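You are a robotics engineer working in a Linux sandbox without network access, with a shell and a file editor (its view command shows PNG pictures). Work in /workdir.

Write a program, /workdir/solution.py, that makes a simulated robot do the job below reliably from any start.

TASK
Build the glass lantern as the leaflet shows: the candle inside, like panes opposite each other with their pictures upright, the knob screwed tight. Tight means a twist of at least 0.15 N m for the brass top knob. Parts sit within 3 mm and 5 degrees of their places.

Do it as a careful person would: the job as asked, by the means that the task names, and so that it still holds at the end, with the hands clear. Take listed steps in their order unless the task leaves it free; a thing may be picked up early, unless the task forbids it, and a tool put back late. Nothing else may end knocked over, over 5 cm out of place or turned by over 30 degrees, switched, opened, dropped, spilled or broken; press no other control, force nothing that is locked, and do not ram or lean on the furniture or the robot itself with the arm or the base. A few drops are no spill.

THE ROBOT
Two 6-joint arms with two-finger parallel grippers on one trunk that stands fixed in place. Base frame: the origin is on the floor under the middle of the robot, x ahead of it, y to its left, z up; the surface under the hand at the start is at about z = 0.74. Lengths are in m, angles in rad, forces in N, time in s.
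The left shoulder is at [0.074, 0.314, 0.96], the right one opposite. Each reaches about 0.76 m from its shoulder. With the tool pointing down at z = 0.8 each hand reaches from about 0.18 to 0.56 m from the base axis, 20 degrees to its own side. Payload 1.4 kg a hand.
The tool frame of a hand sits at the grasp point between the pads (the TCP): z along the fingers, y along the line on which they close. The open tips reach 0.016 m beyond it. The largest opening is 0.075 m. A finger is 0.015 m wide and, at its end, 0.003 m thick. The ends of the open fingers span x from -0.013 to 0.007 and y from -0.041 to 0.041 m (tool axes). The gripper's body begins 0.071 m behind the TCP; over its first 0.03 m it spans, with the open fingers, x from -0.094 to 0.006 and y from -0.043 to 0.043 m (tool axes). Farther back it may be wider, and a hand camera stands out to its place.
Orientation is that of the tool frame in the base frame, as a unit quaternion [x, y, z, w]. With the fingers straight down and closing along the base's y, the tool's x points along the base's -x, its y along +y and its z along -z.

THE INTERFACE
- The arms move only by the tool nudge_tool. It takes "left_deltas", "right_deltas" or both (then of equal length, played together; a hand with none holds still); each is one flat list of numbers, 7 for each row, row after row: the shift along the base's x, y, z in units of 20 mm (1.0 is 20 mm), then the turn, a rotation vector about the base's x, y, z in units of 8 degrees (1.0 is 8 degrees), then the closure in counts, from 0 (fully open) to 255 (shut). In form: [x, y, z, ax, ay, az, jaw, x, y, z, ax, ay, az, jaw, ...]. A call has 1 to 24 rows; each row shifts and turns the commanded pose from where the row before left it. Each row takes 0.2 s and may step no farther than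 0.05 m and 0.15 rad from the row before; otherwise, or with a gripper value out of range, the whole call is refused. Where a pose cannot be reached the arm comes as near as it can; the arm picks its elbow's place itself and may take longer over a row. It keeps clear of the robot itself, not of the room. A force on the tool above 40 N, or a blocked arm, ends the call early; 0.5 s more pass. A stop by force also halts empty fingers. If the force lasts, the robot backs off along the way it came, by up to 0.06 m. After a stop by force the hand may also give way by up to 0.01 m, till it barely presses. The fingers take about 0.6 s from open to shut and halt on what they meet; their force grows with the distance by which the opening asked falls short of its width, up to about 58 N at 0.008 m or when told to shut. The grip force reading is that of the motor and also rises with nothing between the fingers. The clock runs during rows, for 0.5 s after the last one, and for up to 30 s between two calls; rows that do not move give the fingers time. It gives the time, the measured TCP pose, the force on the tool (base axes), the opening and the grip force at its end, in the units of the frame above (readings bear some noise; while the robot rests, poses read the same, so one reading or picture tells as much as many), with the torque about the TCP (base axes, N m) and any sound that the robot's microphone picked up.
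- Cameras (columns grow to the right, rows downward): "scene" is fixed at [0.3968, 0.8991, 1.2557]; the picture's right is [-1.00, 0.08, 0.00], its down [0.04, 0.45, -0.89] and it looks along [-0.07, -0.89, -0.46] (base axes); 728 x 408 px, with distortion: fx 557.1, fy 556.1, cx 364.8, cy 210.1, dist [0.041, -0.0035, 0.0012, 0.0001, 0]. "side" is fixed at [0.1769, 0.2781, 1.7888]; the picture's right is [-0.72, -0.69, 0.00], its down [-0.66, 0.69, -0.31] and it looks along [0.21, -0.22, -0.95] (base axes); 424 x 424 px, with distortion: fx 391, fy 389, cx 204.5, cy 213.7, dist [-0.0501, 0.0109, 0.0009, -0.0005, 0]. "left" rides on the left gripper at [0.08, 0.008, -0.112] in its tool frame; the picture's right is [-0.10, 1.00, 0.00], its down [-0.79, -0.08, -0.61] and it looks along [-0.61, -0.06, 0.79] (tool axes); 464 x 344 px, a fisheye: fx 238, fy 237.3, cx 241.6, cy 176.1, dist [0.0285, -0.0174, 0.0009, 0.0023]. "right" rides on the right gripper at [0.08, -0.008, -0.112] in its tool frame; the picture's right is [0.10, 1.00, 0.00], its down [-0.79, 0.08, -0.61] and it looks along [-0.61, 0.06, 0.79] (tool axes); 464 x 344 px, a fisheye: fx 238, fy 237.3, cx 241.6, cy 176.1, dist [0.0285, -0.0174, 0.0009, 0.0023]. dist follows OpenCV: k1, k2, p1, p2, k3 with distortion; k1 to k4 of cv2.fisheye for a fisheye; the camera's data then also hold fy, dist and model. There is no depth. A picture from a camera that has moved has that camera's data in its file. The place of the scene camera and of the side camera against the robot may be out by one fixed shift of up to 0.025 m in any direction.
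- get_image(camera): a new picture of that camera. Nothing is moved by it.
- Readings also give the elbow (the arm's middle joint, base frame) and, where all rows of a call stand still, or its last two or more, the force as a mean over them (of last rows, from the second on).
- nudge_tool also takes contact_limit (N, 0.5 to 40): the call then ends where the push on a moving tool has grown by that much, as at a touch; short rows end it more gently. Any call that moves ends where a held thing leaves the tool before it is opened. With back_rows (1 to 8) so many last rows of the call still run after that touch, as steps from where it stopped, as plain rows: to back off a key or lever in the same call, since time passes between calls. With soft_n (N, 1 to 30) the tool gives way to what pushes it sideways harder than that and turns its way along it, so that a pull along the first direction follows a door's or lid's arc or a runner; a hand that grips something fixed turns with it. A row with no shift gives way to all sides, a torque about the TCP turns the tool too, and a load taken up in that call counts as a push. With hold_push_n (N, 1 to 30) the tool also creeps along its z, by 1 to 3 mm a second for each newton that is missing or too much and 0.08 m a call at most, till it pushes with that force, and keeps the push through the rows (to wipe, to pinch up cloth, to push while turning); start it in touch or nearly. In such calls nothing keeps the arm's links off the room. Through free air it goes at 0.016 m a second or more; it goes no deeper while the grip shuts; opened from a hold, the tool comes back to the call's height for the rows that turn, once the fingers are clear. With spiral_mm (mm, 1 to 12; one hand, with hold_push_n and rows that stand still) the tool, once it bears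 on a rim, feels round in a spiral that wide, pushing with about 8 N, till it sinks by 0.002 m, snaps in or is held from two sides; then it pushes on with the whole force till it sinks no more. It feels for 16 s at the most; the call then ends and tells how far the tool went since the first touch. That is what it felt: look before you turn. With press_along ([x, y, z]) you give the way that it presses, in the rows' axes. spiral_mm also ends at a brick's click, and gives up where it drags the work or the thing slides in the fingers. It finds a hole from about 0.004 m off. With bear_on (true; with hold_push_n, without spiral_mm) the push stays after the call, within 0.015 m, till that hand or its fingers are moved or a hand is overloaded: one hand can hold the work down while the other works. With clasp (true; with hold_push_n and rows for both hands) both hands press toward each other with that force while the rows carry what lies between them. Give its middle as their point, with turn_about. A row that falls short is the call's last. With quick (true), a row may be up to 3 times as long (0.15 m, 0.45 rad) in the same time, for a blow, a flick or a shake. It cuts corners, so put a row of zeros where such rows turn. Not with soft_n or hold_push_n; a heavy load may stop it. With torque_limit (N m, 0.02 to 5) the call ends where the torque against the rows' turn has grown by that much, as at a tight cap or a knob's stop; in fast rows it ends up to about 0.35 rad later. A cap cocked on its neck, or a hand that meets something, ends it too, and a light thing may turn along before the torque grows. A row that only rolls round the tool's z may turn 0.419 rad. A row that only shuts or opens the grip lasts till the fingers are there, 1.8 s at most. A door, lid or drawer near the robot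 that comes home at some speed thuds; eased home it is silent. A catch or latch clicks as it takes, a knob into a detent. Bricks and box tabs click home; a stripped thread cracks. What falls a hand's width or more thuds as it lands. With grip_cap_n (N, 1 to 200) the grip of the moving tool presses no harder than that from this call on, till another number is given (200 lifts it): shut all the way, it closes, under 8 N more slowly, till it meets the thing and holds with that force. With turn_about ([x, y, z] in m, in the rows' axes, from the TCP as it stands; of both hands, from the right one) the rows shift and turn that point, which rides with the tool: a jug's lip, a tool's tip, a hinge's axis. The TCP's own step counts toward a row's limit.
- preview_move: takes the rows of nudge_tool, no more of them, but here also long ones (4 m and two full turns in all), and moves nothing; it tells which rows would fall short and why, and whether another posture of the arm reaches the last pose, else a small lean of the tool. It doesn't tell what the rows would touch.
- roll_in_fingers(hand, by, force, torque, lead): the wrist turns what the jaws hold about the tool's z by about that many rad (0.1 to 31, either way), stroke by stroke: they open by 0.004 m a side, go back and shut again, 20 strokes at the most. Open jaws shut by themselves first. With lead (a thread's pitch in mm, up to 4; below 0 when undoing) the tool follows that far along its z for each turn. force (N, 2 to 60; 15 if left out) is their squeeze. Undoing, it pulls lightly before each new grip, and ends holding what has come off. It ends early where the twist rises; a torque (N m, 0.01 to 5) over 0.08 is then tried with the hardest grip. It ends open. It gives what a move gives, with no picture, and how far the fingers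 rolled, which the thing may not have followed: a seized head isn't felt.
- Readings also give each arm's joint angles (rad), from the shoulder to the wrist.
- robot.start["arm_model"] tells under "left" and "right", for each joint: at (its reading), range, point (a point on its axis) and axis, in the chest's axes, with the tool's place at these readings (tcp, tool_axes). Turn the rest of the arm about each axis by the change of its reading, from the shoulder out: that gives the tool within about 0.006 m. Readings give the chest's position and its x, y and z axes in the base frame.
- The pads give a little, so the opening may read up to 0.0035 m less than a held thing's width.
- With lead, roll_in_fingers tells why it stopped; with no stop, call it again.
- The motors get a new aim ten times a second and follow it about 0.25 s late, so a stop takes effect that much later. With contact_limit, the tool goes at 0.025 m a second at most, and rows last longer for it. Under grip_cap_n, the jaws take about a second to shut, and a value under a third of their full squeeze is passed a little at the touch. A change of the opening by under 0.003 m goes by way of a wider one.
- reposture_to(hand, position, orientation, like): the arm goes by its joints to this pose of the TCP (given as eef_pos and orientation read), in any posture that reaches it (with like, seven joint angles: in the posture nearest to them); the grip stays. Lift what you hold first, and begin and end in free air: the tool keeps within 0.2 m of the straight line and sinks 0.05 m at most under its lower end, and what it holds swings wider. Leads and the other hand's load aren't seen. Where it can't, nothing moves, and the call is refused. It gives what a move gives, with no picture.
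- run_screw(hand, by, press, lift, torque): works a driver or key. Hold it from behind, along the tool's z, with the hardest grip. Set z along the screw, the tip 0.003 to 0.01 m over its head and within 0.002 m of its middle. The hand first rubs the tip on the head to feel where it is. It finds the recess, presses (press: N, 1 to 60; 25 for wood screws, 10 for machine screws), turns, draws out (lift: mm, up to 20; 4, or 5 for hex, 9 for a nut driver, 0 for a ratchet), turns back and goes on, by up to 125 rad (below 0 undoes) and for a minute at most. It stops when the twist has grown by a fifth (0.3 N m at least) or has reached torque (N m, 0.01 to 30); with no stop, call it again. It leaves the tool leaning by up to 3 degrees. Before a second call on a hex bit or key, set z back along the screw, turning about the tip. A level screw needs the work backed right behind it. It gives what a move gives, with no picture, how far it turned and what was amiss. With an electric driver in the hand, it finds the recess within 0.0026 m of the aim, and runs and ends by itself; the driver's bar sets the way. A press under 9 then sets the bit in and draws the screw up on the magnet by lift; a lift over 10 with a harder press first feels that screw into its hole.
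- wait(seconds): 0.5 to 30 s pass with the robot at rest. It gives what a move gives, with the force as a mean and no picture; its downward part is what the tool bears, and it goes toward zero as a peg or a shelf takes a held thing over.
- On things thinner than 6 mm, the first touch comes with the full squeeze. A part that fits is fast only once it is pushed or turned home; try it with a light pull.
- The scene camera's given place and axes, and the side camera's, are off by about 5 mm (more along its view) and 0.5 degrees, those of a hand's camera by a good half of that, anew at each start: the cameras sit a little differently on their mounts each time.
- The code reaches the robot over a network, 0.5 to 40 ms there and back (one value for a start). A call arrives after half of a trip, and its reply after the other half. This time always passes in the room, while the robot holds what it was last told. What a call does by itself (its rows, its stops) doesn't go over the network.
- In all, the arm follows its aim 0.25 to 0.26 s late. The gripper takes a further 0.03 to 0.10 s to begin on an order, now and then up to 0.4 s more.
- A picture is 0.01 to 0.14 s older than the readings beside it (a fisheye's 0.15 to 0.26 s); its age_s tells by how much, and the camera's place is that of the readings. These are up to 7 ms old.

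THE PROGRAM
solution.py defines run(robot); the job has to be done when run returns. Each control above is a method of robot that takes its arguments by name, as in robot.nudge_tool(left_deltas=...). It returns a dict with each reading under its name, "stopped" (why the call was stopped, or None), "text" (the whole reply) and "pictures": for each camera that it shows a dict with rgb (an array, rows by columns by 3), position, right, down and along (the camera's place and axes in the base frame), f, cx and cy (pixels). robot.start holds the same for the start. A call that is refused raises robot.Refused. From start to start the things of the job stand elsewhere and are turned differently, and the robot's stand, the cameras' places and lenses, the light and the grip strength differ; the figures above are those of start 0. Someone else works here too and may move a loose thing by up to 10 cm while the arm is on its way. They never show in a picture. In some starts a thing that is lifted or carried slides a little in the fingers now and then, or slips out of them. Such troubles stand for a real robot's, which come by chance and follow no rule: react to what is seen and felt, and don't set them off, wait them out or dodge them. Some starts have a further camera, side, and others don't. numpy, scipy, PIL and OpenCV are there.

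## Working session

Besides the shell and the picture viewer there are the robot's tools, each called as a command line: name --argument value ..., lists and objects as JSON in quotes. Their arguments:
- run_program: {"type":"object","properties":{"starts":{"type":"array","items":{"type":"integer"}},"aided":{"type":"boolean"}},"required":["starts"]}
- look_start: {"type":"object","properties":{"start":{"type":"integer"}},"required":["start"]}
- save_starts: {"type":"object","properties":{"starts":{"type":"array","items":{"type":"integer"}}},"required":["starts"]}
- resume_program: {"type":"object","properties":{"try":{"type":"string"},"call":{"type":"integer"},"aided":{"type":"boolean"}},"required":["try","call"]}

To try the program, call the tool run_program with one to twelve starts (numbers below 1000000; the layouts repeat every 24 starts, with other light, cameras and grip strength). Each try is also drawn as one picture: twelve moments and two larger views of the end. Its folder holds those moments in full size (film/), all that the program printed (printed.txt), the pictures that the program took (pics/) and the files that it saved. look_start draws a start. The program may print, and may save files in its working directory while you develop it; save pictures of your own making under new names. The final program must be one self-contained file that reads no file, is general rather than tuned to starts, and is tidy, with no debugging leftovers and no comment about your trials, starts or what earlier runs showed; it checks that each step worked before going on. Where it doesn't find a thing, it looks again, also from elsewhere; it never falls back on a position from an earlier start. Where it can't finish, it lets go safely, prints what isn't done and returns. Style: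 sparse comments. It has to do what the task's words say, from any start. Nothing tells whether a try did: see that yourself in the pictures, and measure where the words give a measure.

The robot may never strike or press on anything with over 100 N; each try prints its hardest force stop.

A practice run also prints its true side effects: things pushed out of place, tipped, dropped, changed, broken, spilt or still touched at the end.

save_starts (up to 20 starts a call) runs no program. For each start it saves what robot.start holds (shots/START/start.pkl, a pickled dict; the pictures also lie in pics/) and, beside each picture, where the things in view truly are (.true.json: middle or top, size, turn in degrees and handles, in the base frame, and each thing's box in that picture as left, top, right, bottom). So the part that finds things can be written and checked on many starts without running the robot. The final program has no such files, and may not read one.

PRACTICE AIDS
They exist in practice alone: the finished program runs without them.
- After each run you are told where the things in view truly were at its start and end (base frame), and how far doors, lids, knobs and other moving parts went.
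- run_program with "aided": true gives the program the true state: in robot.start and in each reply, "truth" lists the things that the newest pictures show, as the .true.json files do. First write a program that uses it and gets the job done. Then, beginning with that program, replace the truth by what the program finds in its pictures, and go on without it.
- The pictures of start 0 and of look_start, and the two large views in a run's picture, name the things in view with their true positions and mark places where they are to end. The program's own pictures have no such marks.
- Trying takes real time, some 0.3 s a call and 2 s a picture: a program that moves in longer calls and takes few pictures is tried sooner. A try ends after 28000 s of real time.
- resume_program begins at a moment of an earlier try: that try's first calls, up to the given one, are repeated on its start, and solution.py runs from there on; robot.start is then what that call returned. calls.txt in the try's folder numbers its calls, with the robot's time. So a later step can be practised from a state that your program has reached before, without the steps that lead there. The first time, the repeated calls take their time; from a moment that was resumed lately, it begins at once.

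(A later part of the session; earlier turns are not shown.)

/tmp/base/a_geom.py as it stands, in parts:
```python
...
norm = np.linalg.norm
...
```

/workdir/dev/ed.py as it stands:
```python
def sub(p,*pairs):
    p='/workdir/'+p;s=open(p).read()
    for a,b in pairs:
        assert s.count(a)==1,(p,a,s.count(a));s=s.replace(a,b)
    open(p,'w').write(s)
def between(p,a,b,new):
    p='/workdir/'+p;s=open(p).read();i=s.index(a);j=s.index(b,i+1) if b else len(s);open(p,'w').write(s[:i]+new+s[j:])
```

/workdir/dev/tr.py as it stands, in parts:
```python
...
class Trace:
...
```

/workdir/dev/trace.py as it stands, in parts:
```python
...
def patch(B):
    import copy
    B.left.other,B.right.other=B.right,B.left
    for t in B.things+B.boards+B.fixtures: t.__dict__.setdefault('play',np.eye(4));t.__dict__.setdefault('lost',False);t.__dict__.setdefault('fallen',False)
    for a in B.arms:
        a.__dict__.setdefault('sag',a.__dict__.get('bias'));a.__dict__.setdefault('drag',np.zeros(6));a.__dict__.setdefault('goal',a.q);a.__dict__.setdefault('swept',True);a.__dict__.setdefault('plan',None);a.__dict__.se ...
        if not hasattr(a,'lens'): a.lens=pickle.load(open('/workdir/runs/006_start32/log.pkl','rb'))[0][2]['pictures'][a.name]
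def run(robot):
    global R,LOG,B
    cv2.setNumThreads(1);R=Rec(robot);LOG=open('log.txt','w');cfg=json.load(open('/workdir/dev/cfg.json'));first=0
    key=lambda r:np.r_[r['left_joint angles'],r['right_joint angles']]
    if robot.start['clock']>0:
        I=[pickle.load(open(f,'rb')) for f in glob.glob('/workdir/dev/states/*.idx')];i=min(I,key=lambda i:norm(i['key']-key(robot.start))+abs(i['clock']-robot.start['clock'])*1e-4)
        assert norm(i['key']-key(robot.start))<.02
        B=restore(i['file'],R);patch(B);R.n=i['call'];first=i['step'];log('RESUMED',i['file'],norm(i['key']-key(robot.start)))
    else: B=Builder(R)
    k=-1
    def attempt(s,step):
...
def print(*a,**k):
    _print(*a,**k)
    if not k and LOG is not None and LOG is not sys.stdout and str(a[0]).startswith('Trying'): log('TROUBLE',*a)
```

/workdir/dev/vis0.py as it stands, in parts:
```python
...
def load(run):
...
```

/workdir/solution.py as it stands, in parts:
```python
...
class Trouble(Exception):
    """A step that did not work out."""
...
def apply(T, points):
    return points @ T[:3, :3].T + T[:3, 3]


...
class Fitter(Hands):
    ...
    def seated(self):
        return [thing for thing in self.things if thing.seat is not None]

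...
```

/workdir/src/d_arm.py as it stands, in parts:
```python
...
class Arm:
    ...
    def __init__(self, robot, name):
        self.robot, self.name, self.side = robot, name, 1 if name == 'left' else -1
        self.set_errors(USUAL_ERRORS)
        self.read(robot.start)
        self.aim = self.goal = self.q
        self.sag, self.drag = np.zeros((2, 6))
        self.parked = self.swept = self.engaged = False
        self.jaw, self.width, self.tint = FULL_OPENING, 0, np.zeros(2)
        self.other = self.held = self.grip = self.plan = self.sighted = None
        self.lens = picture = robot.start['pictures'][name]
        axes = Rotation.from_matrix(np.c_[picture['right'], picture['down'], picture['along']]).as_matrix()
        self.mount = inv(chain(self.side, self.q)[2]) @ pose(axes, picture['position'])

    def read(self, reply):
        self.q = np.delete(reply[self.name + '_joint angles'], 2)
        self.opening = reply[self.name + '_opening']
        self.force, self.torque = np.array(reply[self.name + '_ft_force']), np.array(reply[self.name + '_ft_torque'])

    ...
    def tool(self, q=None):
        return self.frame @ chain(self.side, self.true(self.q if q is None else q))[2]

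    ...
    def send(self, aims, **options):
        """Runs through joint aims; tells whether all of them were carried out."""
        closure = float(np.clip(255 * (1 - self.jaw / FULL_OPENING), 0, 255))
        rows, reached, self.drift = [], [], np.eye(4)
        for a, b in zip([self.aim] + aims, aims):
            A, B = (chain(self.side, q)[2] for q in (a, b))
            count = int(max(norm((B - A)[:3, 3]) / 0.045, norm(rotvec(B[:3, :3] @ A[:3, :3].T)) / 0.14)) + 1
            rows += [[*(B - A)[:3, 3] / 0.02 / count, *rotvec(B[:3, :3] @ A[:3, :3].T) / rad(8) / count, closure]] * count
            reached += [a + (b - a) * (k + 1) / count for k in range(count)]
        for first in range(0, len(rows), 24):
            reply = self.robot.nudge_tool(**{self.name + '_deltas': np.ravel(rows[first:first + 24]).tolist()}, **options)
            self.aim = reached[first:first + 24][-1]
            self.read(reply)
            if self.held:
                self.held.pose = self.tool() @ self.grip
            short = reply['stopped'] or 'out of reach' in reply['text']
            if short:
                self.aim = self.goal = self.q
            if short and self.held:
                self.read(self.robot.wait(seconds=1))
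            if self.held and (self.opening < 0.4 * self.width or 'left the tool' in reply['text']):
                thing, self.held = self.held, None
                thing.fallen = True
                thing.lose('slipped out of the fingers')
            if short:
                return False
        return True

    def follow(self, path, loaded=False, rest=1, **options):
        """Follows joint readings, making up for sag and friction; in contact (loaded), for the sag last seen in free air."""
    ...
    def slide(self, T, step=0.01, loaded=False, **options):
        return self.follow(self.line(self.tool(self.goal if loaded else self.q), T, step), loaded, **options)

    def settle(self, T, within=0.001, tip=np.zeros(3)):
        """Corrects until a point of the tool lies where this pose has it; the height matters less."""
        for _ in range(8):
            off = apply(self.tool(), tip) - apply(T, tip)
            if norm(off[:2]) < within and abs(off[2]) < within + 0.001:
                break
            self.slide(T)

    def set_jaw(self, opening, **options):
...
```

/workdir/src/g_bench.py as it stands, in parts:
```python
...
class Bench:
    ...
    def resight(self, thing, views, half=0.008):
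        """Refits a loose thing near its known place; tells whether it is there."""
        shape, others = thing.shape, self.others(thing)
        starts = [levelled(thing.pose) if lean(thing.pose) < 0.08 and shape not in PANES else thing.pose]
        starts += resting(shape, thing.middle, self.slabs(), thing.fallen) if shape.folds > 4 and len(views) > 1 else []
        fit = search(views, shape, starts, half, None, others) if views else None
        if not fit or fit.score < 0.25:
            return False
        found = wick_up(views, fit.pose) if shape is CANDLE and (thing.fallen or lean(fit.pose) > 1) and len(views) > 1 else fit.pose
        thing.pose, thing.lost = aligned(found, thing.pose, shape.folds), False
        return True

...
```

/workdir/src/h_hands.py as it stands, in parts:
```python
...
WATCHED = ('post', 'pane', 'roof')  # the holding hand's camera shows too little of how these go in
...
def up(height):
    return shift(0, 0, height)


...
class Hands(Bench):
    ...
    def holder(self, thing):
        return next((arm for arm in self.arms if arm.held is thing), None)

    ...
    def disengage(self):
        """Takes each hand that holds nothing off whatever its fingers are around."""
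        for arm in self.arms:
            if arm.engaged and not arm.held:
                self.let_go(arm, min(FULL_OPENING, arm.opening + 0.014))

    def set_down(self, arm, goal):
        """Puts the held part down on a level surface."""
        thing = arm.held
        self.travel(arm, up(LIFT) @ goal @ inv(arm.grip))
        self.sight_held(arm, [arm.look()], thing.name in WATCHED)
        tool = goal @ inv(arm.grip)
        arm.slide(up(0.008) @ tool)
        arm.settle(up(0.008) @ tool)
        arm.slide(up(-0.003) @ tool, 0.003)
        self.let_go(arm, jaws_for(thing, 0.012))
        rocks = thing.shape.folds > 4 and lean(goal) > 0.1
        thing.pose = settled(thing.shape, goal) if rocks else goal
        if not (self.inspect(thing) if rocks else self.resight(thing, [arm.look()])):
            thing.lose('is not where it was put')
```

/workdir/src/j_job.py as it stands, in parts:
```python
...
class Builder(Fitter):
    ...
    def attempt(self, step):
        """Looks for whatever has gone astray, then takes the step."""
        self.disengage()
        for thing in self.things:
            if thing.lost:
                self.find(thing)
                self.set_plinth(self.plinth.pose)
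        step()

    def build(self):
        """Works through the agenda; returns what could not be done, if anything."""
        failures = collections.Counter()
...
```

View /workdir/v/a.png

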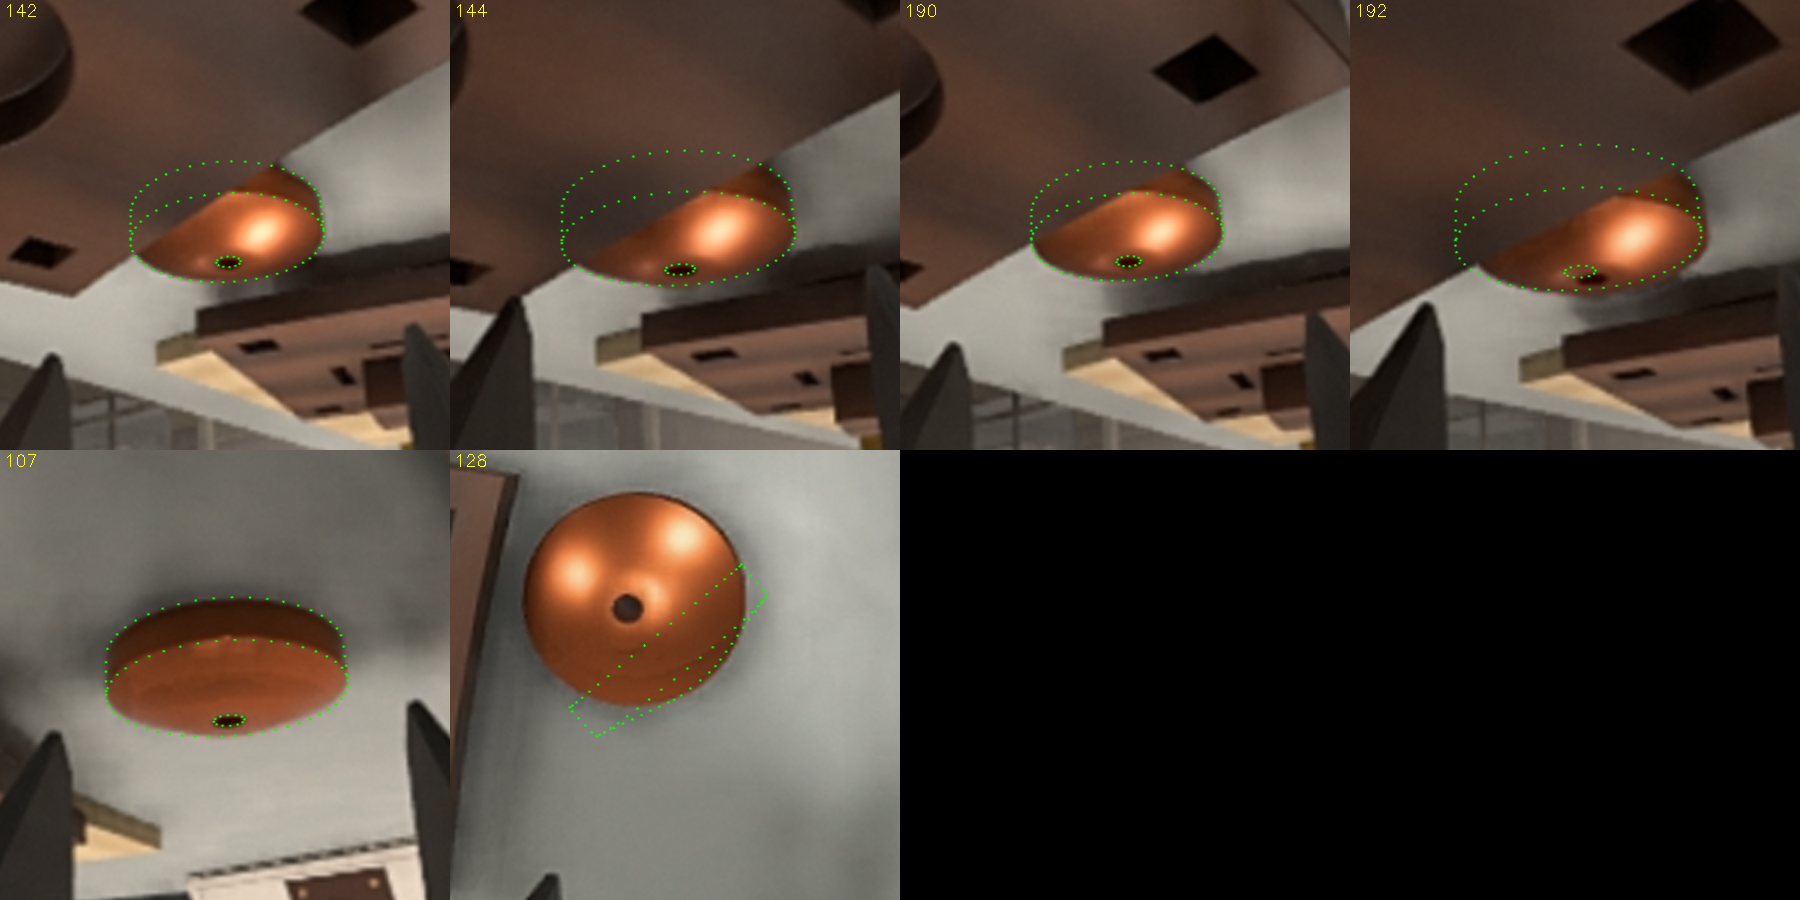

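```bash
cd /workdir; sed -n '/STEP 12/,/STEP 13/p' runs/037_start70/log.txt | cut -c1-150 | head -16; python - <<'E'
import sys;sys.argv=['x'];exec(open('/workdir/dev/tr.py').read())
t=Trace('037_start70');last={}
for c in sorted(t.V):
    for x in t.V[c]['truth']:
        if x['name'] in('pane board','roof board','copper cowl'):
            p=np.array(x['centre'])
            if x['name'] not in last or norm(p-last[x['name']])>.0015: print(c,x['name'],p*1e3,x['tilt']);last[x['name']]=p
for n,name,k,r in t.moves:
    if 536<n<553: print(n,np.array(r['right_eef_pos'])*1e3,r['right_ft_force'],r['right_opening'],np.array(r['left_eef_pos'])*1e3,r['left_ft_force'],r['left_opening'])
F=[]
for run in sorted(glob.glob('/workdir/runs/03[5-7]*')):
    for n,side,loaded,ln,q0,d0,goal,aim,drag,q,f,held in pickle.load(open(run+'/follow.pkl','rb')):
        if not loaded:
            F.append(norm(f))
            if norm(f)>9: print(run[-11:],n,side,ln,held,f)
print(np.percentile(F,[50,90,99,99.9]))
E
```

```text
536 STEP 12 done; resume at call 534 clock 846 cpu 8
536  pick cowl right cost 0.91 pitch -20 lean 0
537   route 2 0.2s
540   resight cowl True m0.92 f0.93 n88 err[-3.0 -4.3 1.3] t0/0 0.1s
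542   resight cowl True m0.89 f0.90 n88 err[-4.1 -4.9 1.2] t1/0 0.1s
552 TROUBLE Trying again: the cowl was missed.
558   resight cowl True m0.67 f0.95 n266 err[-0.7 -2.6 -1.7] t15/16 0.3s
562   resight cowl True m0.69 f0.97 n172 err[-2.3 -1.6 0.9] t16/16 0.2s
562  pick cowl right cost 1.00 pitch -20 lean 0
564   resight cowl True m0.83 f0.93 n88 err[-1.8 -0.7 1.6] t16/16 0.1s
566   resight cowl True m0.81 f0.89 n88 err[-0.9 0.3 1.9] t16/16 0.1s
572   held cowl m68 n73 g[-6.3 1.5 18.4][-0.1 -19.9 0.0] op53.3 err[-2.1 -1.0 1.3] t16/16
572  insert cowl
572   route 2 0.1s
575   work 79 78 - 61 - - off[-3.3 1.7 39.8][-0.1 0.2 -1.0] rel[0.4 -0.6 -0.2] t1 m71 n73 g[-6.3 1.5 18.4][-0.1 -19.9 0.0]
578   work 78 73 - 63 - - off[0.4 1.9 32.6][0.1 -0.2 0.1] rel[0.5 0.5 -0.4] t1 m71 n73 g[-6.3 1.5 18.4][-0.1 -19.9 0.0]
3 copper cowl [ 500. -298.  760.] 0
3 pane board [491. 434. 749.] 0
13 roof board [ 498. -180.  746.] 0
494 pane board [484. 433. 749.] 0
554 copper cowl [ 524. -317.  755.] 16
572 copper cowl [ 522. -318.  778.] 16
575 copper cowl [384.  88. 966.] 1
578 copper cowl [387.  90. 959.] 1
582 copper cowl [389.  89. 944.] 0
584 copper cowl [389.  89. 934.] 1
586 copper cowl [389.  89. 926.] 1
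640 copper cowl [388.  90. 929.] 1
646 copper cowl [388.  89. 926.] 0
537 [354.2  90.6 970. ] [0.9, 0.8, -0.3] 0.0514 [200.4 437.9 985.1] [0.3, 0.0, -0.7] 0.0751
538 [ 554.2 -277.4  990.2] [3.7, 0.9, 1.5] 0.0714 [200.5 437.9 985.2] [-0.2, -0.1, -1.4] 0.0751
539 [ 471.6 -297.3  846.3] [-0.6, 0.3, 0.3] 0.0714 [200.5 438.  985.2] [0.2, -0.4, -0.9] 0.0751
541 [ 486.8 -304.5  799.7] [0.3, 0.8, 1.2] 0.0714 [200.5 438.  985.2] [-0.1, 0.3, -1.0] 0.0751
543 [ 487.  -302.2  799.6] [-0.4, -0.9, -0.4] 0.0714 [200.5 438.  985.2] [0.5, -0.3, -1.2] 0.0751
544 [ 485.8 -301.9  799.8] [0.9, 0.8, 0.7] 0.0714 [200.5 438.  985.3] [0.0, 0.1, 0.0] 0.0751
545 [ 484.6 -303.4  799.1] [0.4, -0.3, -0.7] 0.0714 [200.5 438.1 985.3] [-0.6, -0.4, -0.4] 0.0751
546 [ 487.6 -302.4  786.4] [-3.1, -0.4, 0.2] 0.0714 [200.5 438.1 985.3] [-1.1, 0.0, -0.7] 0.0751
547 [ 489.8 -303.3  788.2] [-0.1, 0.5, -0.4] 0.0714 [200.5 438.1 985.3] [-0.5, -1.2, -1.7] 0.0751
548 [ 493.  -302.6  777.6] [-0.7, -0.3, -0.6] 0.0714 [200.5 438.1 985.3] [-0.3, 0.0, -0.5] 0.0751
549 [ 494.4 -302.7  777.1] [-0.6, -0.1, 0.8] 0.0002 [200.7 438.  985.3] [0.0, -0.3, 0.0] 0.0751
550 [ 494.4 -302.7  777.1] [0.1, 1.0, -0.3] 0.0002 [200.7 438.  985.3] [0.8, 0.1, 0.9] 0.0751
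551 [ 493.9 -302.8  777. ] [0.4, 0.2, 0.2] 0.0746 [200.7 438.1 985.3] [-0.4, 0.7, -0.1] 0.0751
552 [ 480.3 -302.6  821. ] [0.8, -0.2, -0.4] 0.0746 [200.7 438.1 985.3] [-0.4, 0.1, -0.1] 0.0751
036_start58 301 1 2 True [-1.   0.2 10.1]
036_start58 302 1 2 True [ 0.4 -0.4 11.1]
036_start58 303 1 2 True [-0.5 -0.3 12. ]
036_start58 304 1 2 True [ 1.6 -1.8 16.4]
036_start58 305 1 2 True [ 1.5 -2.5 19.1]
036_start58 306 1 2 True [ 0.3 -2.2 18.4]
036_start58 309 1 2 True [ 1.5 -2.4 22.1]
036_start58 310 1 2 True [ 1.3 -3.8 26.5]
036_start58 311 1 2 True [ 1.  -2.1 32.3]
036_start58 322 1 2 True [ 2.1 -1.5  9.4]
036_start58 323 1 2 True [ 2.5 -1.3 11.4]
036_start58 324 1 2 True [ 2.6 -2.3 11. ]
036_start58 325 1 2 True [ 3.2 -2.8 13.5]
036_start58 326 1 1 True [ 2.  -2.3 14.5]
036_start58 713 1 1 True [-0.2  0.1 10.1]
036_start58 714 1 1 True [-0.7  0.1 11.3]
036_start58 715 1 1 True [-0.6  0.7 12.7]
036_start58 716 1 1 True [-0.1  0.2 13.9]
036_start58 717 1 1 True [-0.4  0.4 15. ]
036_start58 718 1 6 True [-2.5  2.1 19.7]
[ 1.18  2.61  5.93 17.12]
```

```bash
cd /workdir; python - <<'E'
exec(open('/workdir/dev/ed.py').read())
sub('src/d_arm.py',('self.parked = self.swept = self.engaged = False','self.parked = self.swept = self.engaged = self.bumped = False'),
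('''        for _ in range(8):
            off = apply(self.tool(), tip) - apply(T, tip)
            if norm(off[:2]) < within and abs(off[2]) < within + 0.001:
                break
            self.slide(T)
''','''        start, sag = self.q, self.sag
        for _ in range(8):
            off = apply(self.tool(), tip) - apply(T, tip)
            if norm(off[:2]) < within and abs(off[2]) < within + 0.001:
                break
            if not self.slide(T) and self.bumped or norm(self.force) > 11:
                self.sag, self.bumped = sag, True
                self.follow([start], loaded=True)
                raise Trouble('the %s hand has met something' % self.name)
'''),
('''            if short:
                self.aim = self.goal = self.q
''','''            if short:
                self.aim = self.goal = self.q
                self.bumped |= 'force' in str(reply['stopped']) and not options
'''))
sub('src/g_bench.py',('if not fit or fit.score < 0.25:','if not fit or fit.match * fit.fill < 0.25:'))
sub('src/h_hands.py',('arm.slide(up(-0.003) @ tool, 0.003)','arm.slide(up(-0.003) @ tool, 0.003, contact_limit=16)'))
sub('src/j_job.py',('''        self.disengage()
        for thing in self.things:
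            if thing.lost:
''','''        self.disengage()
        for arm in self.arms:
            if arm.bumped and not (arm.held and arm.held.name in WATCHED):  # something near the hand may have been moved
                for thing in set(self.things) - {*self.posts, *self.panes, *self.seated(), arm.held, arm.other.held}:
                    thing.lost |= norm(thing.middle - arm.tool()[:3, 3]) < 0.22
            arm.bumped = False
        for thing in self.things:
            if thing.lost:
'''))
sub('dev/trace.py',("a.__dict__.setdefault('engaged',False);","a.__dict__.setdefault('engaged',False);a.__dict__.setdefault('bumped',False);"),
("cfg=json.load(open('/workdir/dev/cfg.json'))","cfg=dict(until=UNTIL)"))
E
cat > dev/mk.sh <<'E'
#!/bin/bash
# usage: mk.sh until [extra files]
cd /workdir; U=${1:-99}; shift
(cat src/*.py dev/trace.py; echo "UNTIL=$U"; [ $# -gt 0 ] && cat "$@") > solution.py; python -m py_compile solution.py
E
dev/mk.sh 99; grep -n "self.posts\b" src/g_bench.py | head -3; tail -2 solution.py
```

```text
206:                for thing in self.posts + self.panes:
253:        self.posts = [Thing('post', POST, rack @ shift(x, -0.08, 0.018)) for x in RACK_ROW]
255:        self.things = [self.plinth, self.roof] + self.posts + self.panes
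    if not k and LOG is not None and LOG is not sys.stdout and str(a[0]).startswith('Trying'): log('TROUBLE',*a)
UNTIL=99
```

```bash
cd /workdir; python - <<'E'
exec(open('/workdir/dev/ed.py').read())
between('src/j_job.py','        for arm in self.arms:\n            if arm.bumped','        for thing in self.things:\n            if thing.lost','''        loose = [thing for thing in self.things if thing.seat is None and thing.name not in ('post', 'pane') and not self.holder(thing)]
        for arm in self.arms:
            for thing in loose * (arm.bumped and not (arm.held and arm.held.name in WATCHED)):  # one of them may have been moved
                thing.lost |= norm(thing.middle - arm.tool()[:3, 3]) < 0.22
            arm.bumped = False
''')
E
dev/mk.sh 99
```

```text
(no output)
```

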